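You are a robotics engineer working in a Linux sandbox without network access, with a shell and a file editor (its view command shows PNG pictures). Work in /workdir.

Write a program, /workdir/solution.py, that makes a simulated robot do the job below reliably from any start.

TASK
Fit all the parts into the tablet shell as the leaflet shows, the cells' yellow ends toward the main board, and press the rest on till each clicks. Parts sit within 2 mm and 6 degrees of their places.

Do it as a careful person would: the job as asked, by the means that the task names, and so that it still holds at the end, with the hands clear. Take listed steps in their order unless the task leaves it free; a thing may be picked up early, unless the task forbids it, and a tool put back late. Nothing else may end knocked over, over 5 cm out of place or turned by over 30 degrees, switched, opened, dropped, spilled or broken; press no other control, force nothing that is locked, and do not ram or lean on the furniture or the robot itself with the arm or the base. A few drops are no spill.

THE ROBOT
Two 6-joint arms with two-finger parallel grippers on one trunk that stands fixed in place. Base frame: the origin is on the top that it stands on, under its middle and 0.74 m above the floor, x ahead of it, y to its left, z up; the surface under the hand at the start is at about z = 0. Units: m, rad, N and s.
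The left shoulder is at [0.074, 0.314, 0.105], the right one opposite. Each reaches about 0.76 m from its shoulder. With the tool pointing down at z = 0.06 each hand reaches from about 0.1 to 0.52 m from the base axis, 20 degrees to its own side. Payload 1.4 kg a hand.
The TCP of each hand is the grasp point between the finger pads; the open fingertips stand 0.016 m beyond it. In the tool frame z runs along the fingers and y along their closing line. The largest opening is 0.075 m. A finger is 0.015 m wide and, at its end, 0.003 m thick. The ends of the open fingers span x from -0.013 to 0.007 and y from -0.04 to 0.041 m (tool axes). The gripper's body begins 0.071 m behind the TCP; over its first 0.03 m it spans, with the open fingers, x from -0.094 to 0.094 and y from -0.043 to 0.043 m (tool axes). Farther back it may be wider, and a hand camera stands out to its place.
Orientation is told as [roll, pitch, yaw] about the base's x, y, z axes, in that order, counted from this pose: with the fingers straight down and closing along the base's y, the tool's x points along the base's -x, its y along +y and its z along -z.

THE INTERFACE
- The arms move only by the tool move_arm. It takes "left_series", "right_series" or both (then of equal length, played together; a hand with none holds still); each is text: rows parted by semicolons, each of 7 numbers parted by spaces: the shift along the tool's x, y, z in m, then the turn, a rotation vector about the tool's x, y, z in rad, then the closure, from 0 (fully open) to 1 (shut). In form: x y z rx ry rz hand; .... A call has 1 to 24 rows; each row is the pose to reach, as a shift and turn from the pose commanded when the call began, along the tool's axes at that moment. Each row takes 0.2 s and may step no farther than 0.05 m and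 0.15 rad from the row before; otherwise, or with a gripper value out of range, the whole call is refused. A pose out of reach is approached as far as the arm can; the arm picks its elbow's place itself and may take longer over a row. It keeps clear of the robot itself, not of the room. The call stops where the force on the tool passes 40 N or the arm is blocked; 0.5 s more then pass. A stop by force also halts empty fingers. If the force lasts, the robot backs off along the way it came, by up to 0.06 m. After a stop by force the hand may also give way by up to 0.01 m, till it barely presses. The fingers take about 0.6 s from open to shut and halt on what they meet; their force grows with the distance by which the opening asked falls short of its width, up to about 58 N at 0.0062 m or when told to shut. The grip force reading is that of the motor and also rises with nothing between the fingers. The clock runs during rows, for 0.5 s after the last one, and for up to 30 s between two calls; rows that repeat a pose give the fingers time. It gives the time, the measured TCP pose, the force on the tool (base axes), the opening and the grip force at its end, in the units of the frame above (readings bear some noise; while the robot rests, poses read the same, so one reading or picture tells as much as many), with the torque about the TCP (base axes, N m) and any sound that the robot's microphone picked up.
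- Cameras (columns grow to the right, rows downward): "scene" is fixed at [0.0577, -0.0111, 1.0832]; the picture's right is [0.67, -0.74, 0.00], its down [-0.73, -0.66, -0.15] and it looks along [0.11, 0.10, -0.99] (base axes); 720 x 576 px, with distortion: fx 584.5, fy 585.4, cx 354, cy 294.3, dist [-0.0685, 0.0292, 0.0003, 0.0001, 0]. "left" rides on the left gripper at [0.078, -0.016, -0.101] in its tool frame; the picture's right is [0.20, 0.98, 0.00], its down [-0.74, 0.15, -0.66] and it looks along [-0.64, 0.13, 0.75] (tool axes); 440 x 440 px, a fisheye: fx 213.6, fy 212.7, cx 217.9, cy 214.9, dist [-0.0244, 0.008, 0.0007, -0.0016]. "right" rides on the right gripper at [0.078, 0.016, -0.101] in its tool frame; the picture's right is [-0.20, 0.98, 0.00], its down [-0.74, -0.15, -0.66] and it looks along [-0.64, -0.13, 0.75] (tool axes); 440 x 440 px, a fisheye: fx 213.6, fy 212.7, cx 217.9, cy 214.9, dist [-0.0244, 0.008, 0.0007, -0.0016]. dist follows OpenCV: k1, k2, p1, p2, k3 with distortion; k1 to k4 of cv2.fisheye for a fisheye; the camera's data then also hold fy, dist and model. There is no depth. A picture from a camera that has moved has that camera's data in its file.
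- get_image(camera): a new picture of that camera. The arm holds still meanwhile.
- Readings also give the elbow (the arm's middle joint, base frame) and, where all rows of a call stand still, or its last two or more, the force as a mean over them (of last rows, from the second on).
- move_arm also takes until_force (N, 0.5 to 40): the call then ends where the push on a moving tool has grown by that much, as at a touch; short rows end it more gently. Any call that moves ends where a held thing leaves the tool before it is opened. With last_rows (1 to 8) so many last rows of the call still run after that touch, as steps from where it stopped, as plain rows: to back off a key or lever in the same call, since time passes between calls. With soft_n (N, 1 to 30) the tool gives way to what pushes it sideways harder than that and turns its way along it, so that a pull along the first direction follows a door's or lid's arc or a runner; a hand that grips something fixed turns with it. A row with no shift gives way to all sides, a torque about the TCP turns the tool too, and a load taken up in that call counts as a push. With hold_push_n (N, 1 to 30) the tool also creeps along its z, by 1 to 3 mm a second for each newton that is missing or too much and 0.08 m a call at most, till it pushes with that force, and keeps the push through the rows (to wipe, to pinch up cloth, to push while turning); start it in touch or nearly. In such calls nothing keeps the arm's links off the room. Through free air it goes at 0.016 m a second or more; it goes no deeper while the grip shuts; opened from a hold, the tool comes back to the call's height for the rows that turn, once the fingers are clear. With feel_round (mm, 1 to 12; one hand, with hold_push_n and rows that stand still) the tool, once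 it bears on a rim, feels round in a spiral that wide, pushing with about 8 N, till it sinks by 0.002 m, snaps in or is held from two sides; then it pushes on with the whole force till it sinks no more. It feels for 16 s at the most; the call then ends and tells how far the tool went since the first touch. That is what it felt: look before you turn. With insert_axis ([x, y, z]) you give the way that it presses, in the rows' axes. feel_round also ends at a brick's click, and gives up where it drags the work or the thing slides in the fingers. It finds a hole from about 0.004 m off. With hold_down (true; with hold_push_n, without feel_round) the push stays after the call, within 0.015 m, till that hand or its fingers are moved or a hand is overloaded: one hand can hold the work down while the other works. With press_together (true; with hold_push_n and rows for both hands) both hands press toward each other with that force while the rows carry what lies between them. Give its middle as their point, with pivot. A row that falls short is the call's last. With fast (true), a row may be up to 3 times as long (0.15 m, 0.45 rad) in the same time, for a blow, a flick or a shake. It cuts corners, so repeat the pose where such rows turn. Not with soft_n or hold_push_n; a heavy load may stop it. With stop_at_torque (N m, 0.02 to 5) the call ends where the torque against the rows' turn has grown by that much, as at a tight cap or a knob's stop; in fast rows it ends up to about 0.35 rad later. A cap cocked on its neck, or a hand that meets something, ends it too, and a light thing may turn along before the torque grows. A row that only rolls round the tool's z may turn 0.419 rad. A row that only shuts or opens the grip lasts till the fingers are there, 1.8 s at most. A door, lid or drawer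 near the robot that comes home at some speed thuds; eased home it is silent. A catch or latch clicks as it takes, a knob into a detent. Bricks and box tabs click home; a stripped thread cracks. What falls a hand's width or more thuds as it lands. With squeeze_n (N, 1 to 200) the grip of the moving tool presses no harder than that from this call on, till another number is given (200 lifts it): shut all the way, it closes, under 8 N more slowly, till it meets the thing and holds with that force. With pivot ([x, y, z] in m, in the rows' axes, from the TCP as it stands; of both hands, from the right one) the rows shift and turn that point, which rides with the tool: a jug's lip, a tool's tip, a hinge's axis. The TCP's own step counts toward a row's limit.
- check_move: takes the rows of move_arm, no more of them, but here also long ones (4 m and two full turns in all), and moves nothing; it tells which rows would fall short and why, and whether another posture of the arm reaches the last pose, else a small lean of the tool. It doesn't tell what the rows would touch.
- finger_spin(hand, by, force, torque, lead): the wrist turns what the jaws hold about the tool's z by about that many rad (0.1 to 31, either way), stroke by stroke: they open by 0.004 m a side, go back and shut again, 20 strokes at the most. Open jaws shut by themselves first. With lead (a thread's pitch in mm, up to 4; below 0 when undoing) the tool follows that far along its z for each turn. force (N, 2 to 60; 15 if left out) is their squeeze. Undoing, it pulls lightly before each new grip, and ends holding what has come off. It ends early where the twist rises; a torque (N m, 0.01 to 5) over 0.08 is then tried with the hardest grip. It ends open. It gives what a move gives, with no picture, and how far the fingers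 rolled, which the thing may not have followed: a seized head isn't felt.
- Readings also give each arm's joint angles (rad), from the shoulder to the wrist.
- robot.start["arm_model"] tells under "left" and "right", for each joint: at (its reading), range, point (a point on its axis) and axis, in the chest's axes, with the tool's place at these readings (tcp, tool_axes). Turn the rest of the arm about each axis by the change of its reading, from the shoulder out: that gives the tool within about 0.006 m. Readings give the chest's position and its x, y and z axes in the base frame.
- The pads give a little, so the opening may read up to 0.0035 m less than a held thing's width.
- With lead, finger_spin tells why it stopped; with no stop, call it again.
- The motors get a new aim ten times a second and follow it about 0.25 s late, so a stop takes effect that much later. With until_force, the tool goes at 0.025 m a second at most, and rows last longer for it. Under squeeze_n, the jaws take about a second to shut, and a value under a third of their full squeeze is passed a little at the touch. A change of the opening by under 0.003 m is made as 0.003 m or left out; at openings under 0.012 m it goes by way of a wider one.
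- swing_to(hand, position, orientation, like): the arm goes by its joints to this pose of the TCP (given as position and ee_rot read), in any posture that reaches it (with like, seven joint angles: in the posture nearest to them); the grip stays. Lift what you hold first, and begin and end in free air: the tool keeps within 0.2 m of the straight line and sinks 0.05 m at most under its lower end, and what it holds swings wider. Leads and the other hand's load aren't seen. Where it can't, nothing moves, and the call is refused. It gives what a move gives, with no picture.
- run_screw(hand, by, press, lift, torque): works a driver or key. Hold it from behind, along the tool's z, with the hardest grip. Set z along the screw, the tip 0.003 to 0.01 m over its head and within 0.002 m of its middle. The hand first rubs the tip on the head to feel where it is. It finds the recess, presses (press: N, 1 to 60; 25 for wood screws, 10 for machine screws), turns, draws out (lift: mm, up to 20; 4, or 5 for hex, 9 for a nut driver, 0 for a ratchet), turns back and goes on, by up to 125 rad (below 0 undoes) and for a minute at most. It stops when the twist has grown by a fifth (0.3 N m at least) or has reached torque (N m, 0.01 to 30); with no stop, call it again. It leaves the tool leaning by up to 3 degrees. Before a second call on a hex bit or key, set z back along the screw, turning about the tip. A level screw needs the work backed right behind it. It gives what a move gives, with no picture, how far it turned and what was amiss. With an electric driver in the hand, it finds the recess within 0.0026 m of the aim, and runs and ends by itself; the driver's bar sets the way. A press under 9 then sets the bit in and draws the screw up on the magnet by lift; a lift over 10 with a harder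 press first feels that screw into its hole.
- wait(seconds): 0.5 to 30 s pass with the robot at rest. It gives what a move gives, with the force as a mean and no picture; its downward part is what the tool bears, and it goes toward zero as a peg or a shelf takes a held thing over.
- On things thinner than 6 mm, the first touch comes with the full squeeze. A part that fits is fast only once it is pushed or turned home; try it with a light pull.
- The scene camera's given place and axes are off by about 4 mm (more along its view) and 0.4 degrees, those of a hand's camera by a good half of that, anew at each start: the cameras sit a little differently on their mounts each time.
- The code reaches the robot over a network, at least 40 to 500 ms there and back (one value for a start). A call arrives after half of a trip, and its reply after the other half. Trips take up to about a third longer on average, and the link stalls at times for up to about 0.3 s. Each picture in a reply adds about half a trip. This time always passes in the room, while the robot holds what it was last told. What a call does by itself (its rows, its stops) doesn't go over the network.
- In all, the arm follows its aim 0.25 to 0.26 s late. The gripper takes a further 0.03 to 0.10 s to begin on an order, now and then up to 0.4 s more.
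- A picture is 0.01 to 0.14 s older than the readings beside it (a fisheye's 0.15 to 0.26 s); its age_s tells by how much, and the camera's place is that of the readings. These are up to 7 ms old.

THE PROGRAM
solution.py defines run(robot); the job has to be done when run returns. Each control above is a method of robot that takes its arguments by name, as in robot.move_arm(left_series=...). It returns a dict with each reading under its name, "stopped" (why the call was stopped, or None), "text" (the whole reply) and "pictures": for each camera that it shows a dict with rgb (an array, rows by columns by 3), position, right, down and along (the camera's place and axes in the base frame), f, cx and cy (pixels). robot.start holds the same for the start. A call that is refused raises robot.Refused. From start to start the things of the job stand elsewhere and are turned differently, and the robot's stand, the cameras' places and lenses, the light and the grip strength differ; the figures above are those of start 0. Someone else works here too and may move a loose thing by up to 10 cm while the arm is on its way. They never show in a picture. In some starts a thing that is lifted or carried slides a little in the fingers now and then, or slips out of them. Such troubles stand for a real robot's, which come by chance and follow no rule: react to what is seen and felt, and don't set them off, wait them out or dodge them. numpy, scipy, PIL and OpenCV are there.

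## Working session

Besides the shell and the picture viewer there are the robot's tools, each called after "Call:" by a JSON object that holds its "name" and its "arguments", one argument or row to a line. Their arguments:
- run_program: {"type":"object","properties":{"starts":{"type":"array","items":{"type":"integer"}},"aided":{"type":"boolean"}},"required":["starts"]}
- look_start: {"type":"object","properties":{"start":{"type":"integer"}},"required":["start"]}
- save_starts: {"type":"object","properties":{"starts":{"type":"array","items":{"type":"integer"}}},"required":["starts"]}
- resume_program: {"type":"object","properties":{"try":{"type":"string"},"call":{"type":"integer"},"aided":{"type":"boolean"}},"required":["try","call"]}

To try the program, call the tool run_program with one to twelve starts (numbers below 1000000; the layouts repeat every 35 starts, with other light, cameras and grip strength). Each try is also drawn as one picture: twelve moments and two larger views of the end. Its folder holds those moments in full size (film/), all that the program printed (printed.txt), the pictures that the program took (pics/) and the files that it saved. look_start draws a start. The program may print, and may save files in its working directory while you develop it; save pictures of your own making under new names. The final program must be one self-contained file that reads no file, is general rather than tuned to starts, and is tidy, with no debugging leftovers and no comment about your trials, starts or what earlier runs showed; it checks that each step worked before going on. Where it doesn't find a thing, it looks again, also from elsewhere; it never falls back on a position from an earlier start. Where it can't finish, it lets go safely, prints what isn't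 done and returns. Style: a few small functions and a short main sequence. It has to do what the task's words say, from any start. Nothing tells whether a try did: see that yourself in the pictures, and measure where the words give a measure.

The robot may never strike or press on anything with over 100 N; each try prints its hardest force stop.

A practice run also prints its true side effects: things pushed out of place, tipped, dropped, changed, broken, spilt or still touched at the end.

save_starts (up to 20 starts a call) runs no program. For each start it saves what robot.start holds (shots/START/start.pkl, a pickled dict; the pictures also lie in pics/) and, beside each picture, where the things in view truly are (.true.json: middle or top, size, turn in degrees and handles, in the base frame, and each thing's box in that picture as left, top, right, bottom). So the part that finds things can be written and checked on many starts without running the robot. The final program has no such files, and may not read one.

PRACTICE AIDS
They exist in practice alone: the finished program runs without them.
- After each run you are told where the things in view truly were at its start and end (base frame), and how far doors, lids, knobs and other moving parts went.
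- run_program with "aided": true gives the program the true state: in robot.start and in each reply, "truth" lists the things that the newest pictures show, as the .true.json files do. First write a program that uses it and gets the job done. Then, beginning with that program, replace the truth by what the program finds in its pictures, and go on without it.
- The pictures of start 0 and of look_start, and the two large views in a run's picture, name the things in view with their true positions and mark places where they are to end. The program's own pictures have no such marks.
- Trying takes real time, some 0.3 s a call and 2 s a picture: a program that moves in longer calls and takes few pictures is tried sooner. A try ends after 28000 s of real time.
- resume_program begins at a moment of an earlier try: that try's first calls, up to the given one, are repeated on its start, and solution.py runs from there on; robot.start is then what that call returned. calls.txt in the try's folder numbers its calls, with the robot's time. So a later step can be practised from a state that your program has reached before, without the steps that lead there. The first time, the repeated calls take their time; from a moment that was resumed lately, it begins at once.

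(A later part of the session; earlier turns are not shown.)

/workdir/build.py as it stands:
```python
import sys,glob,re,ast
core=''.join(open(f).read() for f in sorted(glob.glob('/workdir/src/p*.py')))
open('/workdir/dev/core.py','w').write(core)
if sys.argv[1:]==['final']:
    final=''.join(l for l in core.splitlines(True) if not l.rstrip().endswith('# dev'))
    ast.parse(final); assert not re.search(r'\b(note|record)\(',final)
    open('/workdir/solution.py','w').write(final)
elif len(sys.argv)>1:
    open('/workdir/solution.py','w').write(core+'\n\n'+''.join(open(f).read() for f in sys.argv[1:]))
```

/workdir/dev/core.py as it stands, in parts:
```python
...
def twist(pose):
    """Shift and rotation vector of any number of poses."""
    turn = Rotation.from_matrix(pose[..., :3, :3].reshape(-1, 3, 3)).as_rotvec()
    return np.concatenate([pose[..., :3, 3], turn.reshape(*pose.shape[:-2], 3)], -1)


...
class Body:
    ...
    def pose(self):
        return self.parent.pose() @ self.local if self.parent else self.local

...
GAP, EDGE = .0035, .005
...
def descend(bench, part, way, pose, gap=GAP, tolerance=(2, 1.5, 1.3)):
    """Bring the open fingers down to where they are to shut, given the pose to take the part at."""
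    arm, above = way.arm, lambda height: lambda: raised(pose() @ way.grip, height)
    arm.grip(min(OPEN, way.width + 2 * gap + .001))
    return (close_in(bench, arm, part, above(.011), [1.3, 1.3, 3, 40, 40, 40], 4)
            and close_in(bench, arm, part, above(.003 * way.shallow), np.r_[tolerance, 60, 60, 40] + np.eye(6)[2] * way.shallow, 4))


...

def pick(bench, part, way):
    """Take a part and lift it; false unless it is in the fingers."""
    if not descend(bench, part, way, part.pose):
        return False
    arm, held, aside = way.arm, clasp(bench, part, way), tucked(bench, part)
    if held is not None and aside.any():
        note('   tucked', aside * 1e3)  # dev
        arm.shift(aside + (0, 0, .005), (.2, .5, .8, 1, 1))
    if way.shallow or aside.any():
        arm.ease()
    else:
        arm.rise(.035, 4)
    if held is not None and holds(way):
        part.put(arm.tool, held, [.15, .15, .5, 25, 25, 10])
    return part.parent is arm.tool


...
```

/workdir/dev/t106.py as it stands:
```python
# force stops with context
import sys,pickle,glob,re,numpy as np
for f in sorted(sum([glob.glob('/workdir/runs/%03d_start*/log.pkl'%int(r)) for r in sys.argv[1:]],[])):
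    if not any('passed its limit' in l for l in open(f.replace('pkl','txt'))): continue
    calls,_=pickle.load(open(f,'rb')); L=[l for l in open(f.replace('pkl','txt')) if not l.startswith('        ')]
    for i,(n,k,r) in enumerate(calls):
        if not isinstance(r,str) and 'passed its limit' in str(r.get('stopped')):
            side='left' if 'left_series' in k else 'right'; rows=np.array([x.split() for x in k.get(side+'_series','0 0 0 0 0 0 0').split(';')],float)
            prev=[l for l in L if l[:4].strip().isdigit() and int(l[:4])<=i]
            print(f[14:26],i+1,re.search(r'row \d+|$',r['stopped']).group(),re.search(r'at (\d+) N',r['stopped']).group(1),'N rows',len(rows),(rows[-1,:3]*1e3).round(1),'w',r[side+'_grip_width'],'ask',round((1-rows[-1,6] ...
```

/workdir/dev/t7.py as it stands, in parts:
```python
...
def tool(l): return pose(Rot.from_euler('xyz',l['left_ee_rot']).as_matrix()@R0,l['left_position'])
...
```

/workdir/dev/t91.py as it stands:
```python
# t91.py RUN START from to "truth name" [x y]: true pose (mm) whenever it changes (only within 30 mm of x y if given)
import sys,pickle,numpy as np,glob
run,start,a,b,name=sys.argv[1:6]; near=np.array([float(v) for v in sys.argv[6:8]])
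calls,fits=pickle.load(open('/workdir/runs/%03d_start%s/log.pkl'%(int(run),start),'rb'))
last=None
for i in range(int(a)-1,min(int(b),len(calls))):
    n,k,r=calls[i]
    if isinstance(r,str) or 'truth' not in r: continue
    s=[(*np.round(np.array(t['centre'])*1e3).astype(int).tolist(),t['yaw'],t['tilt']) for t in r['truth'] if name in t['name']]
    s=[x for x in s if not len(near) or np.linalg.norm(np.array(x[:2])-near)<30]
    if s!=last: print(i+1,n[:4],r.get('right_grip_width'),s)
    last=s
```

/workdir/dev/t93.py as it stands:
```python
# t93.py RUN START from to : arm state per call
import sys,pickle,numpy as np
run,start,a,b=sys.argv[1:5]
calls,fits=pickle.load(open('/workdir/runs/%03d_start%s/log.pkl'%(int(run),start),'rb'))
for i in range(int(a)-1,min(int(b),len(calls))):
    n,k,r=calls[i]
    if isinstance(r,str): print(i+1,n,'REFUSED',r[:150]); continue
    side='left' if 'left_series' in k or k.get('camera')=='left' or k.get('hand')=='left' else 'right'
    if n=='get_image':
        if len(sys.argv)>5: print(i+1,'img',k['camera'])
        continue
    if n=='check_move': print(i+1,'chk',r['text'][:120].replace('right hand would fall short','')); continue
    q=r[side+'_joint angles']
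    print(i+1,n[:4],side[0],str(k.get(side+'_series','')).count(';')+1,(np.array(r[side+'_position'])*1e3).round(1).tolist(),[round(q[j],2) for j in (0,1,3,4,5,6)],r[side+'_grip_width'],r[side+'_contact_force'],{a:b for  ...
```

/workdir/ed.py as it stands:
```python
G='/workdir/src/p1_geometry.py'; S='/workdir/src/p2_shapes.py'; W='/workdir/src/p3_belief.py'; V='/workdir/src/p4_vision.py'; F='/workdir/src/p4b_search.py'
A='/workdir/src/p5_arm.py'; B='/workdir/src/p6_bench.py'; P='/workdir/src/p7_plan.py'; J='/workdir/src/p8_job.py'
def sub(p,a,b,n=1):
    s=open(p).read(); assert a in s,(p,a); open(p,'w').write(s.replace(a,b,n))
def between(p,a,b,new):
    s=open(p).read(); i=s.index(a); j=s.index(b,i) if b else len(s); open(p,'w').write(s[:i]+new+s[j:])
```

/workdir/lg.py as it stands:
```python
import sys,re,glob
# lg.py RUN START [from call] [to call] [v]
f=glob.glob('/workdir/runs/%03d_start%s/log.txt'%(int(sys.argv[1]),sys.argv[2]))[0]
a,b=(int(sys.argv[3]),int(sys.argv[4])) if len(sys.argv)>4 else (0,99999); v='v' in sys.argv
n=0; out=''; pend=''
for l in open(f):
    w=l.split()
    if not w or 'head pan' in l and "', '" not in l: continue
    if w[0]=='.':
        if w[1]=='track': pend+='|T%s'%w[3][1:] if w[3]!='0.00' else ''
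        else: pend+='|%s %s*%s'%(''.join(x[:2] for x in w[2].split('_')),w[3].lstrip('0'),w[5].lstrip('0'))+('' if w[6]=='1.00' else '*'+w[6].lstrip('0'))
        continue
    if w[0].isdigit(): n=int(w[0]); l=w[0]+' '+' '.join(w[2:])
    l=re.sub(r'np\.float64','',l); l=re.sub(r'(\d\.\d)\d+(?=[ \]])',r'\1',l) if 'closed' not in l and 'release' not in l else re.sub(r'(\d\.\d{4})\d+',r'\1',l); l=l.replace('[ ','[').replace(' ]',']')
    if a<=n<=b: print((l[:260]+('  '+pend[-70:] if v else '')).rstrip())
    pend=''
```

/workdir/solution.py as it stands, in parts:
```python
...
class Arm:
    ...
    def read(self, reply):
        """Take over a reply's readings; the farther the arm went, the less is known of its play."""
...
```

```bash
cd /workdir && cat src/p5_arm.py
```

```text
# ---------------------------------------------------------------- arms

DOWN = np.diag([-1., 1, -1, 1])
TIP = flat(0, 0, .017)
OPEN = .075
JOINTS = [0, 1, 3, 4, 5, 6]
SLOP = np.array([2.5, 2.5, 2.5, 12, 12, 12])
CRUISE = .06
SQUEEZE = 18
MARGIN = .07
UPRIGHT = np.array([0, -.15, 1.1, .7, np.pi / 2, 0])
STRETCH = np.array([0, -.5, 1, -.5, 0, 0])
LEEWAY = (.006, 0, 0), (0, .006, 0), (-.006, 0, 0), (0, -.006, 0), (0, 0, .025)


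def camera_pose(picture):
    axes = np.transpose([picture['right'], picture['down'], picture['along']])
    return frame(picture['position'], Rotation.from_matrix(axes).as_matrix())


class Linkage(Body):
    """The tool where the joint readings put it once their unknown offsets are added."""

    def __init__(self, world, model, chest):
        super().__init__(world, None, np.eye(4), [60] * 6)
        axes, points = unit(np.array(model['axis'])[JOINTS]), np.array(model['point'])[JOINTS] + chest
        self.rest, self.limits = np.array(model['at'])[JOINTS], np.array(model['range'])[JOINTS].T
        self.limits[0, 2] = max(self.limits[0, 2], .25)
        self.tcp = frame(np.add(model['tcp'], chest), Rotation.from_matrix(np.transpose(model['tool_axes'])).as_matrix()) @ TIP
        self.screws = np.zeros((6, 4, 4))
        self.screws[:, :3, :3] = np.cross(np.eye(3), axes[:, None])
        self.screws[:, :3, 3] = np.cross(points, axes)
        self.base, self.sense = points[0], np.sign(axes[0, 2])
        self.points = np.c_[points, np.ones(6)] @ inv(self.tcp).T
        self.angles, self.offsets = self.rest, np.zeros(6)

    def nudge(self, step):
        self.offsets = self.offsets + step
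        self.local, self.basis = self.forward(self.angles + self.offsets)

    def forward(self, angles):
        """Tool poses and Jacobians (tool axes) for any number of postures."""
        turn = (angles - self.rest)[..., None, None]
        links = np.eye(4) + np.sin(turn) * self.screws + (1 - np.cos(turn)) * (self.screws @ self.screws)
        pose, columns = np.broadcast_to(self.tcp, links.shape[:-3] + (4, 4)), []
        for k in reversed(range(6)):
            columns.insert(0, (inv(pose) @ self.screws[k] @ pose)[..., [0, 1, 2, 2, 0, 1], [3, 3, 3, 1, 2, 0]])
            pose = links[..., k, :, :] @ pose
        return pose, np.stack(columns, -1)

    def joint(self, angles, k):
        """Where a joint is."""
        return self.forward(np.where(np.arange(6) < k, angles + self.offsets, self.rest))[0] @ self.points[k]

    def inverse(self, goals, angles=None):
        """Joint readings that bring the fingertips to any number of poses, and what they miss them by.

        Where a joint meets its limit, the orientation gives way and not the position."""
        if angles is None:
            wrist = (goals @ [-.044, 0, -.187, 1])[..., :3] - self.base
            swing = np.arctan2(wrist[..., 1], wrist[..., 0])
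            roll = (swing - np.arctan2(-goals[..., 0, 1], goals[..., 1, 1]) + np.pi) % (2 * np.pi) - np.pi
            angles = np.stack(np.broadcast_arrays(self.sense * swing, .4, 1.6, 1.1, np.pi / 2, self.sense * roll), -1)
        low, high, weight = self.limits[0] + MARGIN, self.limits[1] - MARGIN, np.repeat([1, .03], 3)
        for _ in range(25):
            angles = np.clip(angles, low, high)
            pose, jacobian = self.forward(angles + self.offsets)
            miss, free = twist(inv(pose) @ goals), True
            for _ in range(2):
                back = np.swapaxes(jacobian * weight[:, None] * free, -1, -2)
                normal = back @ np.swapaxes(back, -1, -2) + 1e-6 * np.eye(6)
                step = np.linalg.solve(normal, back @ (miss * weight)[..., None])[..., 0]
                free = np.where(step > 0, angles < high, angles > low)[..., None, :]
            if abs(step).max() < 1e-5:
                break
            angles = angles + step / np.maximum(1, abs(step).max(-1, keepdims=True) / .4)
        return np.clip(angles, low, high), miss


class Arm:
    def __init__(self, robot, world, side, sounds):
        self.robot, self.world, self.side, self.sounds = robot, world, side, sounds
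        start = robot.start
        self.links = Linkage(world, start['arm_model'][side], np.array(start['chest position']))
        self.tool = Body(world, self.links, np.eye(4), SLOP)
        self.fingers = [Body(world, self.tool, np.eye(4), [0] * 6, finger_shape(s)) for s in (-1, 1)]
        self.barred, self.parked, self.leant = [], False, False
        self.read(start)
        self.aim, self.opening = self.links.angles, self.width
        self.lag = np.array([[-3, -12, -5, -3, -4, -4.5], [3, 10, 6, 3, 4, 4.5]]) * MM
        self.camera = Camera(world, self.tool, inv(self.reading) @ camera_pose(start['pictures'][side]), [2.5] * 3 + [5] * 3)

    def read(self, reply):
        """Take over a reply's readings; the farther the arm went, the less is known of its play."""
        links, value = self.links, lambda name: np.array(reply[f'{self.side}_{name}'])
        self.reading = frame(value('position'), Rotation.from_euler('xyz', value('ee_rot')).as_matrix()) @ DOWN @ TIP
        before, angles = links.angles, value('joint angles')[JOINTS]
        pose, jacobian = links.forward(angles)
        links.angles = angles + np.linalg.lstsq(jacobian, twist(inv(pose) @ self.reading), .01)[0] / 2
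        links.nudge(0)
        keep, cov = min(.95, np.exp(-norm(links.angles - before))), self.world.cov
        cov[self.tool.slot] *= keep
        cov[:, self.tool.slot] *= keep
        self.tool.local = untwist(keep * twist(self.tool.local))
        self.tool.loosen(np.sqrt(1 - keep ** 2) * SLOP)
        self.width, self.force = float(value('grip_width')), value('contact_force')
        for finger, side in zip(self.fingers, (-1, 1)):
            finger.put(self.tool, flat(y=side * self.width / 2), [0, .2, 0, 0, 0, 0])
        for line in re.findall('heard: (.*)', reply['text']):
            self.sounds += re.findall('snap|pop', line)

    def posture(self, goals):
        """Joint readings at which the tool truly has these poses."""
        return self.links.inverse(goals @ inv(self.tool.local))[0]

    def series(self, steps):
        closure = np.clip(1 - self.opening / OPEN, 0, 1)
        return {self.side + '_series': ';'.join(' '.join(f'{value:.6f}' for value in (*step, closure)) for step in steps)}

    def steps(self, postures):
        """The rows that lead from the present aim through these postures."""
        steps = twist(TIP @ inv(self.links.forward(self.aim)[0]) @ self.links.forward(np.array(postures))[0] @ inv(TIP))
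        for before, turn in zip(steps[:, 3:], steps[1:, 3:]):
            if norm(turn - before) > np.pi:
                turn -= 2 * np.pi * unit(turn)
        return steps

    def send(self, steps, **options):
        """Play rows, each a shift and turn of the TCP; false if the call was stopped or fell short."""
        try:
            reply = self.robot.move_arm(**self.series(steps), **options)
        except self.robot.Refused:
            note('   ! refused [refused')  # dev
            return False
        self.read(reply)
        self.leant = bool(re.search('leant on|on something outside', reply['text']))
        return not (reply['stopped'] or self.leant or 'out of reach' in reply['text'])

    def play(self, postures):
        for k in range(0, len(postures), 24):
            steps, self.aim = self.steps(postures[k:k + 24]), postures[k:k + 24][-1]
            if not self.send(steps):
                self.sync()
                return False
        return True

    def path(self, start, end, rows):
        """Postures from start to end, eased at both ends, within the size of a row."""
        while True:
            share = np.linspace(0, 1, rows + 1)[:, None]
            postures = start + (end - start) * (share - .5 * np.sin(2 * np.pi * share) / (2 * np.pi))
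            poses = self.links.forward(postures)[0] @ inv(TIP)
            steps = twist(inv(poses[:-1]) @ poses[1:])
            sizes = np.c_[norm(steps[:, :3], axis=1) / .048, norm(steps[:, 3:], axis=1) / .145, abs(np.diff(postures, axis=0)) / .16]
            excess = sizes.max()
            if excess <= 1:
                return list(postures[1:])
            rows = max(rows + 1, int(rows * excess))

    def late(self):
        """True if a joint is farther from its aim than friction and the play of a stretched elbow explain."""
        behind = self.links.angles - self.aim
        return abs(behind - STRETCH * np.clip(behind[2], -.15, .15) * (self.links.angles[2] < 1)).max() > .035

    def drive(self, targets, rows=1):
        """Move through these postures; the last aim lies beyond its own by what friction holds back."""
        travel = targets[-1] - ([self.links.angles] + targets)[-2]
        way, joints = np.sign(travel) * (abs(travel) > .001), np.arange(6)
        side = (way > 0).astype(int)
        lead = np.where(way == 0, self.lag.mean(0), self.lag[side, joints])
        postures, start = [self.aim], self.links.angles
        for target in targets[:-1] + [targets[-1] + lead]:
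            postures += self.path(postures[-1], target, rows)
        done, slip = self.play(postures[1:]), 0
        if done and self.links.angles[2] < .55:
            # Nearly straight, the elbow takes its own place: the aim is then where it went.
            slip = STRETCH * np.clip(self.links.angles[2] - targets[-1][2], -.15, .15)
            self.aim = self.aim + slip
        if done and self.late():
            note('   late', self.links.angles - self.aim)  # dev
            done = self.play([self.aim] * 3) and not self.late()
            if not done:
                self.sync()
        if self.leant:
            self.barred.append(targets[-1])
            self.play(self.path(self.aim, start, 2))
        if done and self.tool.pose()[2, 3] > .002:
            left = targets[-1] + slip - self.links.angles
            gain = np.where(left * way > .8 * abs(travel), .8, .4)
            self.lag[side, joints] += gain * np.clip(left, -.006, .006) * (way != 0)
            self.lag = np.clip(self.lag, -.025, .025)
        return done

    def go(self, goal, rows=2):
        return self.drive([self.posture(goal)], rows)

    def route(self, goal):
        """Postures that rise, cross the table without swinging wide, and come down to a pose."""
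        start, base = self.tool.pose(), self.links.base[:2]
        if norm(twist(inv(start) @ goal) / [.03, .03, .1, .5, .5, .5]) < 1:
            return [self.posture(goal)]
        ends = np.array([raised(pose, max(0, CRUISE - pose[2, 3])) for pose in (start, goal)])
        first, last = self.posture(ends)
        share = np.linspace(0, 1, 2 + int(abs(last - first)[[0, 1]].max() / .35))[:, None]
        postures = first + (last - first) * share
        poses = self.links.forward(postures + self.links.offsets)[0]
        chord = poses[0, :3, 3] + (poses[-1, :3, 3] - poses[0, :3, 3]) * share
        out = poses[:, :2, 3] - base
        radius = np.minimum(norm(out, axis=1), np.maximum(.2, norm(chord[:, :2] - base, axis=1)))
        radius[1:-1] = np.maximum(radius[1:-1], .17)
        poses[:, :3, 3] = np.c_[base + unit(out) * radius[:, None], chord[:, 2]]
        return [*self.links.inverse(poses, postures)[0]] + [self.posture(goal)] * int(goal[2, 3] < CRUISE)

    def travel(self, goal):
        return self.drive(self.route(goal))

    def admits(self, goal):
        """Ask the robot whether it would bring the tool to a pose and a little around it; what it won't is avoided from then on."""
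        postures = [self.aim] + self.route(goal)
        postures = np.concatenate([np.linspace(a, b, 2 + int(abs(b - a).max() / .5))[1:] for a, b in zip(postures, postures[1:])])[-19:]
        around = self.posture(np.array([flat(*shift) @ goal for shift in LEEWAY]))
        text = self.robot.check_move(**self.series(self.steps([*postures, *around])))['text']
        if any(int(row) >= len(postures) for row in re.findall(r'(\d+) \(row', text)):
            self.barred.append(postures[-1])
            return False
        return True

    def grip(self, opening, squeeze=SQUEEZE):
        self.opening = opening
        return self.send(np.zeros((2, 6)), squeeze_n=squeeze)

    def push(self, force, by=(0, 0, 0), rows=8):
        """Press straight down with the fingertips, and shift them meanwhile."""
        axes, shares = self.tool.pose()[:3, :3], np.minimum(1, np.arange(1, rows + 1) / (rows - 3))
        return self.send(np.outer(shares, [*by @ axes, 0, 0, 0]), hold_push_n=force, insert_axis=(-axes[2]).tolist())

    def shift(self, by, shares):
        """Move the aim by these shares of a shift, wherever it lies."""
        return self.send(np.outer(shares, [*by @ self.tool.pose()[:3, :3], 0, 0, 0]))

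    def ease(self):
        """Take the pressure off and come clear, away from the arm's base if the way up is blocked."""
        height, aside = self.reading[2, 3], np.zeros(2)
        for _ in range(8):
            if not self.shift((*aside, .015), (1, 2, 3)):
                aside += .002 * unit(self.reading[:2, 3] - self.links.base[:2])
            if self.reading[2, 3] > height + .012:
                break
        self.sync()

    def rise(self, height, rows=2):
        if not self.go(raised(self.tool.pose(), height), rows):
            self.ease()

    def sync(self):
        """Command an absolute pose, so that the commanded pose is known again."""
        self.aim = self.links.angles
        pose = self.links.forward(self.aim)[0] @ inv(TIP) @ DOWN
        with contextlib.suppress(self.robot.Refused):
            self.read(self.robot.swing_to(hand=self.side, position=pose[:3, 3].tolist(),
                                          orientation=Rotation.from_matrix(pose[:3, :3]).as_euler('xyz').tolist()))

    def park(self, parked):
        """Stand the arm upright, out of the other's way, or bring it down again."""
        folded = flat(*self.links.base[:2], .14) @ flat(.2) @ DOWN
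        if parked and not self.parked:
            self.parked = self.travel(folded)
            if self.parked:
                self.drive([UPRIGHT])
        elif self.parked and not parked:
            self.parked = False
            self.drive([self.posture(folded)])

    def rest(self):
        self.read(self.robot.wait(seconds=.5))

    def view(self):
        time.sleep(.2)
        return View(self.robot.get_image(camera=self.side)['pictures'][self.side], self.camera)
```

```bash
cd /workdir && cp -r src bak/src_ctx15a && cat > /tmp/e1.py <<'EOF'
from ed import *
sub(J, '''def pick(bench, part, way):
    """Take a part and lift it; false unless it is in the fingers."""
    if not descend(bench, part, way, part.pose):
        return False
''', '''def straddles(part, way):
    """True if the open fingers stand on both sides of a part, nearly as low as they are to."""
    return (abs(twist(inv(part.pose() @ way.grip) @ way.arm.tool.pose())[:3]) < GAP).all()


def pick(bench, part, way):
    """Take a part and lift it; false unless it is in the fingers."""
    if not (descend(bench, part, way, part.pose) or part.failed and straddles(part, way)):
        return False
''')
EOF
PYTHONPATH=. python3 /tmp/e1.py && python3 ls.py 051 357 | cut -c1-400 | tail -20; python3 lg.py 051 357 955 1000 | cut -c1-170 | head -40
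```

```text
357 | 30:ce R6 R6 ct+d | 120:mabo R2 c !chk+d | 145:ce R2 R2 c+d | 224:mabo R2 R4 c+d | 313:mabo R3 R2 c+d | 453:chbo R7 R10 c !left | 476:chbo R9 c !left | 492:chbo R10 cdpP+ | 584:mo L4 !chk L3 cdpP+ | 648:laca L2 cdspP+ | 719:smca R2 cd | 890:sp L4 L5 cd | 961:sp R3 R3 cdpp !force+ | 1079:lori R3 R1 c !left | 1107:lori R8 c | 1123:lori R20 DRAG | 1140:lori R20 DRAG | 1155:lori R20 DRAG | 1170:l
955 miss [0.3 0.5 -0.5 3.5 -2.4 3.3] 0.88
957 press (0, 0) 13 [-1. 0.3 14.2] []
958 press (0, 0) 22 [-1.7 -0.3 21.5] ['snap']
961 DONE speaker [-0.2 0.0 0.0 0.0 -0.5 0.7]
961 PART speaker 0
961 plan 3.4 right lean -0.2 (1, 0, np.False_) False [99. 48. 18.]
966 plan 3.7 right lean -0.2 (0, 2, np.False_) False [99. 48. 18.]
973 miss [0.3 1.1 1.5 -11.6 -3.6 0.0] 0.91
975 miss [2.9 0.7 3.5 -19.6 2.0 1.4] 0.97
977 miss [3.4 0.7 3.6 -15.9 3.9 1.4] 0.97
979 miss [1.7 0.7 2.4 -11.0 7.6 -6.3] 0.95
981 miss [1.1 -0.2 1.5 -2.0 3.8 -1.8] 0.97
982 closed 0.0333 [1.48 0.21 0.15 -2.3 -3.88 -4.59] plan z 1.5 [0.2 0.5 0.1]
983 clasp [-1.9 0.0 -0.1 1.7 4.2 0.7]
986 in hand [-1.93 0.07 0.13 4.61 6.64 2.02] release 0.0033 0.84
988 miss [-0.5 0.7 -0.2 -3.5 3.2 2.0] 0.65
990 miss [0.2 -0.0 0.3 0.9 -1.4 0.4] 0.73
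990 drop [0.2 -0.0 3.6 0.9 -1.4 0.4]
993 lies [0.6 0.0 0.4 -2.7 -32.1 -17.9]
998 laid [0.9 -0.0 0.5 3.3 -41.8 -19.2]
1000 miss [0.9 -0.1 0.7 0.2 1.3 4.2] 0.83
```

```bash
cd /workdir/dev && python3 t106.py 051 2>&1 | cut -c1-260 | tail -12
```

```text
051_start357 1004 row 6 60 N rows 8 [0. 0. 0.] w 0.0 ask 0.0 {'hold_push_n': 30} ['snap'] | speaker 0 | press (0, 0) 22 [-2.3  0.6 20.8] []
```

```bash
cd /workdir && python3 lg.py 051 357 1000 1012 | cut -c1-170 | head; cd dev; python3 t93.py 051 357 1000 1008 | cut -c1-240; grep -n -E "^ *100[2-5]" ../runs/051_start357/calls.txt | cut -c1-400
```

```text
1000 miss [0.9 -0.1 0.7 0.2 1.3 4.2] 0.83
1002 press (0, 0) 13 [0.7 0.8 12.7] []
1003 press (0, 0) 22 [-2.3 0.6 20.8] []
1004 ! move_arm ['stopped in row 6 (right hand): the force on the tool passed its limit at 60 N (the readings are from after the stop); the commanded pose is now the meas
1007 DONE speaker [-0.3 0.1 0.0 -0.0 -0.4 -0.6]
1007 PART long can 0
1007 plan 2.2 right lean 0.0 (0, 2, np.False_) False [-24. 54. 21.9]
1001 move r 2 [362.2, -203.2, 43.1] [0.39, 0.2, 1.92, 0.94, 1.48, -1.17] 0.0 [0.7, 0.0, 2.8]  
1002 move r 8 [362.4, -203.4, 41.4] [0.39, 0.2, 1.93, 0.93, 1.48, -1.17] 0.0 [0.7, 0.8, 12.7] {'hold_push_n': 13} 
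1003 move r 8 [362.1, -203.9, 40.5] [0.39, 0.19, 1.94, 0.91, 1.48, -1.16] 0.0 [-2.3, 0.6, 20.8] {'hold_push_n': 22} 
1004 move r 8 [361.4, -204.6, 42.8] [0.39, 0.18, 1.95, 0.91, 1.49, -1.16] 0.0 [-0.1, -0.1, -0.2] {'hold_push_n': 30} stopped in row 6 (right hand): the force on the tool passed its limit 
1005 move r 3 [360.0, -204.4, 80.1] [0.4, 0.15, 1.83, 1.06, 1.49, -1.16] 0.0 [0.1, -0.4, -1.0]  
1006 swin r 1 [360.0, -204.3, 79.8] [0.4, 0.15, 1.83, 1.06, 1.49, -1.16] 0.0 [0.8, -0.5, 0.3]  
1008 chk every row is in reach
1002:1002 1620.9 s move_arm
1003:1003 1623.4 s move_arm
1004:1004 1625.3 s move_arm
1005:1005 1626.8 s move_arm
```

```bash
cd /workdir && python3 ls.py 051 357 | cut -c380-1200; python3 lg.py 051 357 1079 1160 | grep -v miss | cut -c1-170 | head -50; cd dev; python3 t91.py 051 357 0 1400 "long ribbon" | cut -c1-160 | tail -20
```

```text
ori R20 DRAG | 1170:lori R20 cdP+ | 1245:shri R1 b f | 1342:shri R1 b f | 1400:shri R3 !chk !chk !chk !chk f | 1486:shri R4 f | 1550:shri R2 !chk END1662
1079 DONE short can [-0.1 -0.0 0.0 0.0 0.1 -0.2]
1079 PART long ribbon 0
1079 plan 3.6 right lean 0.0 (4, 0, np.False_) False [0. -13.3 22.9]
1083 shifted [17.4 2.3 -1.9 -59.8 -5.6 -7.5]
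1083 plan 1.8 right lean 0.0 (0, 0, np.False_) False [0. -13.3 22.9]
1101 closed 0.009 [-0.95 -1.2 1.86 -0.48 6.85 0.69] plan z -3.3 [-0.4 0.2 3.1]
1102 clasp [0.0 0.9 -2.0 1.2 -7.6 -3.8]
1103 ! move_arm ['stopped in row 4 (right hand): the held thing left the tool; the commanded pose is now the measured one']
1107 lies [325.2 50.8 -16.2 -7.6 7.8 8.6]
1107 PART long ribbon 1
1107 plan 8.0 right lean -0.3 (1, 0, np.False_) True [0. -13.3 22.9]
1119 closed 0.001 [-6.63 -0.4 4.7 11.25 28.32 3.94] plan z 1.0 [-1.1 1.7 9.6]
1123 lies [324.4 50.2 -16.6 -28.3 18.3 10.1]
1123 PART long ribbon 2
1123 plan 20.5 right lean 0.0 (2, 0, np.False_) True [0. -13.3 22.9]
1131 laid [325.0 51. -16.4 -0.5 4. 12.6]
1136 drag [-0. -59. -0.] [7. 0.0 0.]
1140 lies [324.2 48.6 -16.4 6.6 -28.6 18.9]
1140 PART long ribbon 3
1140 plan 20.0 right lean 0.0 (4, 0, np.False_) True [0. -13.3 22.9]
1148 laid [324.9 51.3 -16.4 6.2 -29.6 14.8]
1151 drag [-0. -59. -0.] [7. 0.0 0.]
1155 lies [324.2 50. -16.5 7.4 -39.7 17.5]
1155 PART long ribbon 4
1155 plan 20.1 right lean 0.0 (4, 0, np.False_) True [0. -13.3 22.9]
0 move 0.0747 [(302, -110, 24, -90.0, 0)]
1 swin 0.075 [(351, -421, 13, -90.0, 1)]
21 move 0.0315 [(351, -421, 13, -90.0, 0)]
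28 move 0.0445 [(351, -420, 13, -90.0, 0)]
143 move 0.0442 [(351, -421, 14, -90.0, 11)]
227 move 0.051 [(353, -437, 6, -89.0, 0)]
474 move 0.0 [(353, -436, 6, -89.0, 0)]
505 get_ None [(352, -436, 6, -89.0, 0)]
1101 move 0.009 [(352, -435, 6, -89.0, 0)]
1121 move 0.017 [(353, -435, 6, -89.0, 0)]
1168 move 0.0 [(355, -435, 6, -89.0, 0)]
1169 move 0.0 [(361, -434, 6, -88.0, 0)]
1184 move 0.0112 [(361, -433, 6, -88.0, 0)]
1186 move 0.0112 [(358, -432, 24, -88.0, 1)]
1188 move 0.0112 [(303, -112, 50, -90.0, 1)]
1190 move 0.0112 [(300, -111, 31, -89.0, 2)]
1192 move 0.0112 [(302, -110, 26, -90.0, 3)]
1196 move 0.0243 [(302, -110, 25, -90.0, 0)]
1206 move 0.0008 [(302, -110, 24, -90.0, 0)]
```

```bash
cd /workdir && python3 build.py exp/main.py && python3 -c "import ast;ast.parse(open('solution.py').read())" && cat exp/main.py
df -h /workdir | tail -1; du -sh runs
```

```text
import pickle,traceback,os
np.set_printoptions(precision=2,suppress=True,linewidth=220)
class Logged:
    def __init__(s,robot): s.robot=robot; s.start=robot.start; s.Refused=robot.Refused; s.calls=[]; s.t=0; s.fits=[]; s.out=open('log.txt','w',buffering=1)
    def __getattr__(s,name):
        def call(**k):
            try: r=getattr(s.robot,name)(**k)
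            except s.Refused as e: s.calls.append((name,k,str(e))); raise
            s.t=r.get('t',s.t); s.calls.append((name,k,{a:b for a,b in r.items() if a!='pictures'}))
            for p in r.get('pictures',{}).values(): p['call']=len(s.calls)
            x=[l for l in r['text'].split('\n') if l and not l.startswith(('left_','right_','chest','t:','taken')) and 'joints allow' not in l and 'went since' not in l and l!='heard: snap' and not l.startswith(('every row','stops so far','head pan','hardest press'))]
            if x: note('   !',name,str(x)[:300])
            return r
        return call
def note(*a): print('%4d %4d'%(len(LOG.calls),LOG.t),*a,file=LOG.out)
def record(what,view,sk,name,*a):
    if sk is None: return
    LOG.fits.append((what,{k:v for k,v in view.picture.items() if k!='rgb'},view.camera.gain,view.camera.pose(),name,a,[(getattr(b,'name','finger'),b.slot.start,b.pose(),getattr(b.parent,'name',None if b.parent is None else 'tool'),b.local) for b in sk.bodies]))
    LOG.last=LOG.__dict__.get('last',[]); print('            .',what,str(name).replace(' ','_'),*['%.2f'%x if abs(x)<1.01 else '%.0f'%x for x in a],file=LOG.out)
job=run
def run(robot):
    global LOG; LOG=Logged(robot)
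    try: job(LOG)
    except Exception: note(traceback.format_exc())
    finally: note('END cpu',time.process_time()); pickle.dump((LOG.calls,LOG.fits),open('log.pkl','wb'))
/dev/vda        252G  7.2G   74G   9% /
5.6G	runs
```

Call:
{"name": "run_program", "arguments": {
  "starts": [360,362,363,364,365,366,367,368],
  "aided": true
}}

```text
start 360: the program ran to its end; ended at 1116 s after 739 calls; force stops 0; side effects: none; picture: runs/052_start360/film.png
truly, at the start (base frame, m): battery cell middle [0.119, 0.458, 0.002], turned -101.0 degrees; battery cell middle [0.16, 0.031, 0.002], turned -70.0 degrees; main board middle [0.313, -0.304, 0.002], turned 11.0 degrees; short ribbon middle [0.223, -0.17, 0.013], turned -90.0 degrees; short ribbon middle [0.223, -0.214, 0.013], turned -90.0 degrees; speaker box middle [0.339, 0.398, 0.015], turned -91.0 degrees; speaker box middle [0.338, 0.354, 0.015], turned -91.0 degrees; speaker box middle [0.337, 0.31, 0.015], turned -91.0 degrees; speaker box middle [0.336, 0.266, 0.015], turned -91.0 degrees; large camera middle [0.267, 0.334, 0.015], turned -91.0 degrees; small camera middle [0.266, 0.284, 0.015], turned -91.0 degrees; vibration motor middle [0.268, 0.384, 0.014], turned -91.0 degrees; charging board middle [0.223, -0.104, 0.014], turned 90.0 degrees; long ribbon middle [0.358, -0.219, 0.013], turned -90.0 degrees; long shield can middle [0.291, -0.158, 0.013], turned -90.0 degrees; short shield can middle [0.291, -0.098, 0.013], turned -90.0 degrees
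truly, at the end (base frame, m): battery cell middle [0.301, 0.13, 0.02], turned -90.0 degrees; battery cell middle [0.301, 0.05, 0.02], turned -90.0 degrees; main board middle [0.363, 0.09, 0.021], turned -90.0 degrees; short ribbon middle [0.34, 0.13, 0.024], turned -90.0 degrees; short ribbon middle [0.34, 0.05, 0.024], turned -89.0 degrees; speaker box middle [0.363, -0.009, 0.021], turned -90.0 degrees; speaker box middle [0.267, -0.009, 0.021], turned -90.0 degrees; speaker box middle [0.363, 0.189, 0.021], turned -90.0 degrees; speaker box middle [0.267, 0.189, 0.021], turned -89.0 degrees; large camera middle [0.365, 0.16, 0.021], turned -90.0 degrees; small camera middle [0.365, 0.02, 0.02], turned -90.0 degrees; vibration motor middle [0.315, 0.189, 0.02], turned -89.0 degrees; charging board middle [0.248, 0.09, 0.02], turned -90.0 degrees; long ribbon middle [0.302, 0.09, 0.024], turned -89.0 degrees; copper heat spreader middle [0.369, 0.093, 0.024], turned -90.0 degrees

start 362: the program ran to its end; ended at 934 s after 745 calls; force stops 0; side effects: none; picture: runs/052_start362/film.png
truly, at the start (base frame, m): battery cell middle [0.436, 0.142, 0.002], turned 169.0 degrees; battery cell middle [0.514, 0.385, 0.002], turned 6.0 degrees; main board middle [0.144, -0.168, 0.005], turned 32.0 degrees; short ribbon middle [0.2, -0.187, 0.013], turned -93.0 degrees; short ribbon middle [0.198, -0.23, 0.013], turned -93.0 degrees; speaker box middle [0.322, 0.441, 0.015], turned -95.0 degrees; speaker box middle [0.318, 0.398, 0.015], turned -95.0 degrees; speaker box middle [0.315, 0.354, 0.015], turned -95.0 degrees; speaker box middle [0.311, 0.31, 0.015], turned -95.0 degrees; large camera middle [0.247, 0.382, 0.015], turned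 -95.0 degrees; small camera middle [0.243, 0.332, 0.015], turned -95.0 degrees; vibration motor middle [0.251, 0.431, 0.014], turned -95.0 degrees; charging board middle [0.204, -0.121, 0.014], turned 87.0 degrees; long ribbon middle [0.332, -0.241, 0.013], turned -93.0 degrees; long shield can middle [0.269, -0.177, 0.013], turned -93.0 degrees; short shield can middle [0.272, -0.117, 0.013], turned -93.0 degrees
truly, at the end (base frame, m): battery cell middle [0.301, 0.05, 0.02], turned -90.0 degrees; battery cell middle [0.301, 0.13, 0.02], turned -90.0 degrees; main board middle [0.363, 0.09, 0.021], turned -90.0 degrees; short ribbon middle [0.341, 0.05, 0.024], turned -91.0 degrees; short ribbon middle [0.34, 0.13, 0.024], turned -91.0 degrees; speaker box middle [0.363, -0.009, 0.021], turned -90.0 degrees; speaker box middle [0.363, 0.189, 0.021], turned -90.0 degrees; speaker box middle [0.267, -0.009, 0.021], turned -90.0 degrees; speaker box middle [0.267, 0.189, 0.021], turned -90.0 degrees; large camera middle [0.365, 0.16, 0.021], turned -90.0 degrees; small camera middle [0.365, 0.02, 0.02], turned -90.0 degrees; vibration motor middle [0.315, 0.189, 0.02], turned -90.0 degrees; charging board middle [0.248, 0.09, 0.02], turned -90.0 degrees; long ribbon middle [0.302, 0.09, 0.024], turned -90.0 degrees; long shield can middle [0.369, 0.114, 0.023], turned -90.0 degrees; short shield can middle [0.369, 0.068, 0.023], turned -91.0 degrees

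start 363: the program ran to its end; ended at 871 s after 696 calls; force stops 0; side effects: none; picture: runs/052_start363/film.png
truly, at the start (base frame, m): battery cell middle [0.156, 0.091, 0.002], turned 172.0 degrees; battery cell middle [0.169, -0.068, 0.002], turned -164.0 degrees; main board middle [0.415, -0.561, 0.01], turned -77.0 degrees; short ribbon middle [0.216, -0.534, 0.013], turned -72.0 degrees; short ribbon middle [0.229, -0.576, 0.013], turned -72.0 degrees; speaker box middle [0.339, 0.115, 0.015], turned -90.0 degrees; speaker box middle [0.339, 0.071, 0.015], turned -90.0 degrees; speaker box middle [0.338, 0.027, 0.015], turned -90.0 degrees; speaker box middle [0.338, -0.017, 0.015], turned -90.0 degrees; large camera middle [0.269, 0.05, 0.015], turned -90.0 degrees; small camera middle [0.268, 0.0, 0.015], turned -90.0 degrees; vibration motor middle [0.269, 0.1, 0.014], turned -90.0 degrees; charging board middle [0.195, -0.471, 0.014], turned 108.0 degrees; long ribbon middle [0.359, -0.538, 0.014], turned -72.0 degrees; long shield can middle [0.276, -0.5, 0.013], turned -72.0 degrees; short shield can middle [0.258, -0.443, 0.013], turned -72.0 degrees
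truly, at the end (base frame, m): battery cell middle [0.301, -0.25, 0.02], turned -90.0 degrees; battery cell middle [0.301, -0.17, 0.02], turned -90.0 degrees; main board middle [0.363, -0.21, 0.021], turned -90.0 degrees; short ribbon middle [0.341, -0.25, 0.024], turned -90.0 degrees; short ribbon middle [0.34, -0.17, 0.024], turned -90.0 degrees; speaker box middle [0.363, -0.309, 0.021], turned -90.0 degrees; speaker box middle [0.267, -0.309, 0.021], turned -89.0 degrees; speaker box middle [0.267, -0.111, 0.021], turned -90.0 degrees; speaker box middle [0.363, -0.111, 0.021], turned -90.0 degrees; large camera middle [0.365, -0.14, 0.021], turned -90.0 degrees; small camera middle [0.365, -0.28, 0.02], turned -90.0 degrees; vibration motor middle [0.315, -0.111, 0.02], turned -100.0 degrees; charging board middle [0.248, -0.21, 0.02], turned -90.0 degrees; long ribbon middle [0.302, -0.21, 0.024], turned -90.0 degrees; copper heat spreader middle [0.369, -0.207, 0.024], turned -90.0 degrees

start 364: the program ran to its end; ended at 819 s after 699 calls; force stops 0; side effects: none; picture: runs/052_start364/film.png
truly, at the start (base frame, m): battery cell middle [0.264, 0.034, 0.002], turned -11.0 degrees; battery cell middle [0.144, -0.072, 0.005], turned -12.0 degrees; main board middle [0.095, -0.445, 0.002], turned 56.0 degrees; short ribbon middle [0.106, -0.655, 0.013], turned -94.0 degrees; short ribbon middle [0.102, -0.699, 0.013], turned -94.0 degrees; speaker box middle [0.278, -0.046, 0.015], turned -91.0 degrees; speaker box middle [0.277, -0.09, 0.015], turned -91.0 degrees; speaker box middle [0.277, -0.134, 0.015], turned -91.0 degrees; speaker box middle [0.277, -0.178, 0.015], turned -91.0 degrees; large camera middle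 [0.207, -0.111, 0.015], turned -91.0 degrees; small camera middle [0.207, -0.161, 0.015], turned -91.0 degrees; vibration motor middle [0.208, -0.061, 0.014], turned -91.0 degrees; charging board middle [0.11, -0.59, 0.014], turned 86.0 degrees; long ribbon middle [0.237, -0.713, 0.013], turned -94.0 degrees; long shield can middle [0.174, -0.647, 0.013], turned -94.0 degrees; short shield can middle [0.178, -0.587, 0.013], turned -94.0 degrees
truly, at the end (base frame, m): battery cell middle [0.251, -0.4, 0.02], turned -90.0 degrees; battery cell middle [0.251, -0.32, 0.02], turned -90.0 degrees; main board middle [0.313, -0.36, 0.021], turned -90.0 degrees; short ribbon middle [0.29, -0.4, 0.024], turned -92.0 degrees; speaker box middle [0.217, -0.459, 0.021], turned -91.0 degrees; speaker box middle [0.313, -0.459, 0.021], turned -90.0 degrees; small camera middle [0.315, -0.43, 0.02], turned -90.0 degrees; charging board middle [0.198, -0.36, 0.02], turned -89.0 degrees; long ribbon middle [0.252, -0.36, 0.024], turned -90.0 degrees; copper heat spreader middle [0.319, -0.357, 0.024], turned -90.0 degrees; leaflet middle [0.52, -0.446, 0.133], turned -81.0 degrees

start 365: the program ran to its end; ended at 858 s after 672 calls; force stops 0; side effects: none; picture: runs/052_start365/film.png
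truly, at the start (base frame, m): battery cell middle [0.213, -0.062, 0.006], turned 113.0 degrees; battery cell middle [0.307, 0.236, 0.006], turned 16.0 degrees; main board middle [0.338, -0.575, 0.016], turned -68.0 degrees; short ribbon middle [0.178, -0.492, 0.013], turned -103.0 degrees; short ribbon middle [0.168, -0.535, 0.013], turned -103.0 degrees; speaker box middle [0.32, 0.111, 0.015], turned -90.0 degrees; speaker box middle [0.32, 0.067, 0.015], turned -90.0 degrees; speaker box middle [0.32, 0.023, 0.015], turned -90.0 degrees; speaker box middle [0.32, -0.021, 0.015], turned -90.0 degrees; large camera middle [0.25, 0.045, 0.015], turned -90.0 degrees; small camera middle [0.25, -0.005, 0.015], turned -90.0 degrees; vibration motor middle [0.25, 0.095, 0.014], turned -90.0 degrees; charging board middle [0.193, -0.428, 0.014], turned 77.0 degrees; long ribbon middle [0.298, -0.57, 0.013], turned -103.0 degrees; long shield can middle [0.247, -0.495, 0.013], turned -103.0 degrees; short shield can middle [0.261, -0.437, 0.013], turned -103.0 degrees
truly, at the end (base frame, m): battery cell middle [0.301, -0.25, 0.02], turned -90.0 degrees; battery cell middle [0.301, -0.17, 0.02], turned -90.0 degrees; main board middle [0.363, -0.21, 0.021], turned -90.0 degrees; short ribbon middle [0.341, -0.17, 0.024], turned -90.0 degrees; short ribbon middle [0.34, -0.25, 0.024], turned -90.0 degrees; speaker box middle [0.363, -0.309, 0.021], turned -90.0 degrees; speaker box middle [0.267, -0.309, 0.021], turned -90.0 degrees; speaker box middle [0.363, -0.111, 0.021], turned -90.0 degrees; speaker box middle [0.267, -0.111, 0.021], turned -91.0 degrees; large camera middle [0.365, -0.14, 0.021], turned -90.0 degrees; small camera middle [0.365, -0.28,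 0.02], turned -90.0 degrees; vibration motor middle [0.315, -0.111, 0.02], turned -90.0 degrees; charging board middle [0.248, -0.21, 0.02], turned -90.0 degrees; long ribbon middle [0.302, -0.21, 0.024], turned -90.0 degrees; long shield can middle [0.369, -0.186, 0.023], turned -91.0 degrees; short shield can middle [0.369, -0.232, 0.023], turned -90.0 degrees

start 366: the program ran to its end; ended at 880 s after 750 calls; force stops 0; side effects: none; picture: runs/052_start366/film.png
truly, at the start (base frame, m): battery cell middle [0.084, 0.089, 0.005], turned 139.0 degrees; battery cell middle [0.453, 0.169, 0.002], turned 13.0 degrees; main board middle [0.206, -0.317, 0.005], turned -127.0 degrees; short ribbon middle [0.201, -0.511, 0.013], turned -84.0 degrees; short ribbon middle [0.205, -0.555, 0.013], turned -84.0 degrees; speaker box middle [0.214, 0.108, 0.015], turned -82.0 degrees; speaker box middle [0.22, 0.065, 0.015], turned -82.0 degrees; speaker box middle [0.226, 0.021, 0.015], turned -82.0 degrees; speaker box middle [0.232, -0.022, 0.015], turned -82.0 degrees; large camera middle [0.154, 0.033, 0.015], turned -82.0 degrees; small camera middle [0.161, -0.016, 0.015], turned -82.0 degrees; vibration motor middle [0.147, 0.083, 0.014], turned -82.0 degrees; charging board middle [0.194, -0.446, 0.014], turned 96.0 degrees; long ribbon middle [0.34, -0.545, 0.013], turned -84.0 degrees; long shield can middle [0.267, -0.491, 0.013], turned -84.0 degrees; short shield can middle [0.261, -0.432, 0.013], turned -84.0 degrees
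truly, at the end (base frame, m): battery cell middle [0.301, -0.25, 0.02], turned -90.0 degrees; battery cell middle [0.301, -0.17, 0.02], turned -90.0 degrees; main board middle [0.363, -0.21, 0.021], turned -90.0 degrees; short ribbon middle [0.34, -0.25, 0.024], turned -90.0 degrees; short ribbon middle [0.34, -0.17, 0.024], turned -88.0 degrees; speaker box middle [0.363, -0.309, 0.021], turned -90.0 degrees; speaker box middle [0.267, -0.309, 0.021], turned -90.0 degrees; speaker box middle [0.267, -0.111, 0.021], turned -90.0 degrees; speaker box middle [0.363, -0.111, 0.021], turned -91.0 degrees; large camera middle [0.365, -0.14, 0.021], turned -90.0 degrees; small camera middle [0.365, -0.28, 0.02], turned -89.0 degrees; vibration motor middle [0.315, -0.111, 0.02], turned -89.0 degrees; charging board middle [0.248, -0.21, 0.02], turned -89.0 degrees; long ribbon middle [0.302, -0.21, 0.024], turned -90.0 degrees; short shield can middle [0.369, -0.232, 0.023], turned -90.0 degrees; copper heat spreader middle [0.369, -0.207, 0.024], turned -90.0 degrees

start 367: the program ran to its end; ended at 917 s after 678 calls; force stops 0; side effects: none; picture: runs/052_start367/film.png
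truly, at the start (base frame, m): battery cell middle [0.159, -0.017, 0.005], turned -107.0 degrees; battery cell middle [0.372, -0.396, 0.006], turned -106.0 degrees; main board middle [0.076, -0.698, 0.005], turned -177.0 degrees; short ribbon middle [0.147, -0.69, 0.006], turned -62.0 degrees; short ribbon middle [0.141, -0.713, 0.013], turned -88.0 degrees; speaker box middle [0.277, -0.052, 0.015], turned -90.0 degrees; speaker box middle [0.277, -0.096, 0.015], turned -90.0 degrees; speaker box middle [0.278, -0.14, 0.015], turned -90.0 degrees; speaker box middle [0.278, -0.184, 0.015], turned -90.0 degrees; large camera middle [0.207, -0.118, 0.015], turned -90.0 degrees; small camera middle [0.208, -0.168, 0.015], turned -90.0 degrees; vibration motor middle [0.207, -0.068, 0.014], turned -90.0 degrees; charging board middle [0.137, -0.603, 0.014], turned 92.0 degrees; long ribbon middle [0.276, -0.711, 0.013], turned -88.0 degrees; long shield can middle [0.207, -0.653, 0.013], turned -88.0 degrees; short shield can middle [0.204, -0.593, 0.013], turned -88.0 degrees
truly, at the end (base frame, m): battery cell middle [0.251, -0.32, 0.02], turned -90.0 degrees; main board middle [0.313, -0.36, 0.021], turned -90.0 degrees; speaker box middle [0.217, -0.261, 0.021], turned -90.0 degrees; speaker box middle [0.313, -0.459, 0.021], turned -90.0 degrees; speaker box middle [0.217, -0.459, 0.021], turned -90.0 degrees; speaker box middle [0.313, -0.261, 0.021], turned -90.0 degrees; large camera middle [0.315, -0.29, 0.021], turned -91.0 degrees; vibration motor middle [0.265, -0.261, 0.02], turned -90.0 degrees

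start 368: the program ran to its end; ended at 1119 s after 862 calls; force stops 0; side effects: none; picture: runs/052_start368/film.png
truly, at the start (base frame, m): battery cell middle [0.441, -0.304, 0.002], turned 142.0 degrees; battery cell middle [0.189, -0.27, 0.002], turned 158.0 degrees; main board middle [0.151, -0.41, 0.002], turned 148.0 degrees; speaker box middle [0.17, -0.011, 0.015], turned -61.0 degrees; speaker box middle [0.191, -0.05, 0.015], turned -61.0 degrees; speaker box middle [0.212, -0.088, 0.015], turned -61.0 degrees; speaker box middle [0.234, -0.127, 0.015], turned -61.0 degrees; large camera middle [0.14, -0.103, 0.015], turned -61.0 degrees; small camera middle [0.165, -0.147, 0.015], turned -61.0 degrees; vibration motor middle [0.116, -0.059, 0.014], turned -61.0 degrees; charging board middle [0.225, -0.532, 0.014], turned 80.0 degrees; long ribbon middle [0.339, -0.667, 0.013], turned -100.0 degrees; long shield can middle [0.283, -0.595, 0.013], turned -100.0 degrees; short shield can middle [0.294, -0.536, 0.013], turned -100.0 degrees; copper heat spreader middle [0.338, -0.574, 0.013], turned -100.0 degrees; white plug middle [0.417, 0.302, 0.005], turned -90.0 degrees
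truly, at the end (base frame, m): battery cell middle [0.301, -0.27, 0.02], turned -90.0 degrees; battery cell middle [0.301, -0.35, 0.02], turned -90.0 degrees; main board middle [0.363, -0.31, 0.021], turned -90.0 degrees; speaker box middle [0.267, -0.211, 0.021], turned -89.0 degrees; speaker box middle [0.363, -0.211, 0.021], turned -90.0 degrees; speaker box middle [0.267, -0.409, 0.021], turned -89.0 degrees; speaker box middle [0.363, -0.409, 0.021], turned -90.0 degrees; large camera middle [0.365, -0.24, 0.021], turned -90.0 degrees; vibration motor middle [0.315, -0.211, 0.02], turned -89.0 degrees; charging board middle [0.248, -0.31, 0.02], turned -90.0 degrees; long ribbon middle [0.339, -0.667, 0.013], turned -100.0 degrees; long shield can middle [0.369, -0.286, 0.023], turned -90.0 degrees; short shield can middle [0.369, -0.332, 0.024], turned -90.0 degrees; copper heat spreader middle [0.338, -0.574, 0.013], turned -100.0 degrees
Stopped, as the short can does not stay in its seat. Not fitted: spreader, short can, short ribbon, short ribbon, long ribbon
```

```bash
cd /workdir && for d in runs/052_*; do echo -n "$d $(grep -c DONE $d/log.txt); "; done; echo; python3 ls.py 052 | cut -c1-700
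```

```text
runs/052_start360 17; runs/052_start362 17; runs/052_start363 17; runs/052_start364 17; runs/052_start365 17; runs/052_start366 17; runs/052_start367 17; runs/052_start368 12; 
360 | 25:mabo R6 R5 cd | 275:smca L1 cdpppp+ | 701:sp L5 cdP+ END739
362 | 460:loca L6 | 639:shri L8 cdP+ | 680:sp R5 cdP+ END745
363 | 90:ce R2 c !left LOST | 168:mo R2 c | 379:sp R3 cdspP+ | 658:sp R2 cdP+ END696
364 | 7:mabo R2 !chk R3 cdpP+ | 97:ce R2 c !left LOST | 143:ce R2 c !left LOSTs+ | 642:sp R2 cdsP+ END699
365 | 117:ce L5 L5 cd+ | 634:sp R2 cdP+ END672
366 | 7:mabo R4 R4 ctdpP+ | 95:ce R5 cds+ | 150:ce L6 c !reach !reach !reach !reachd | 377:sp R1 cdsppP+ | 698:sp R2 cdP+ END750
367 | 12:mabo R2 R2 cdpP+ | 555:shri R1 b f R1 cdpP+ | 638:sp R2 cdP+ END678
368 | 15:mabo R3 c !left LOST | 113:ce R3 f | 297:sp R1 cdsspP+ | 504:shca R2 cd b f | 580:shca R7 b f | 638:shca R2 c | 656:shca R3 c | 672:shca R4 c | 688:shca R10 c | 704:shca R16 DRAG | 719:shca R16 | 727:shca R16 R2 c | 750:shca R3 c | 769:shca R17 c | 788:shca R18 R21 c | 811:shca R20 c | 828:shca R20 c | 844:shca R20 c END862
```

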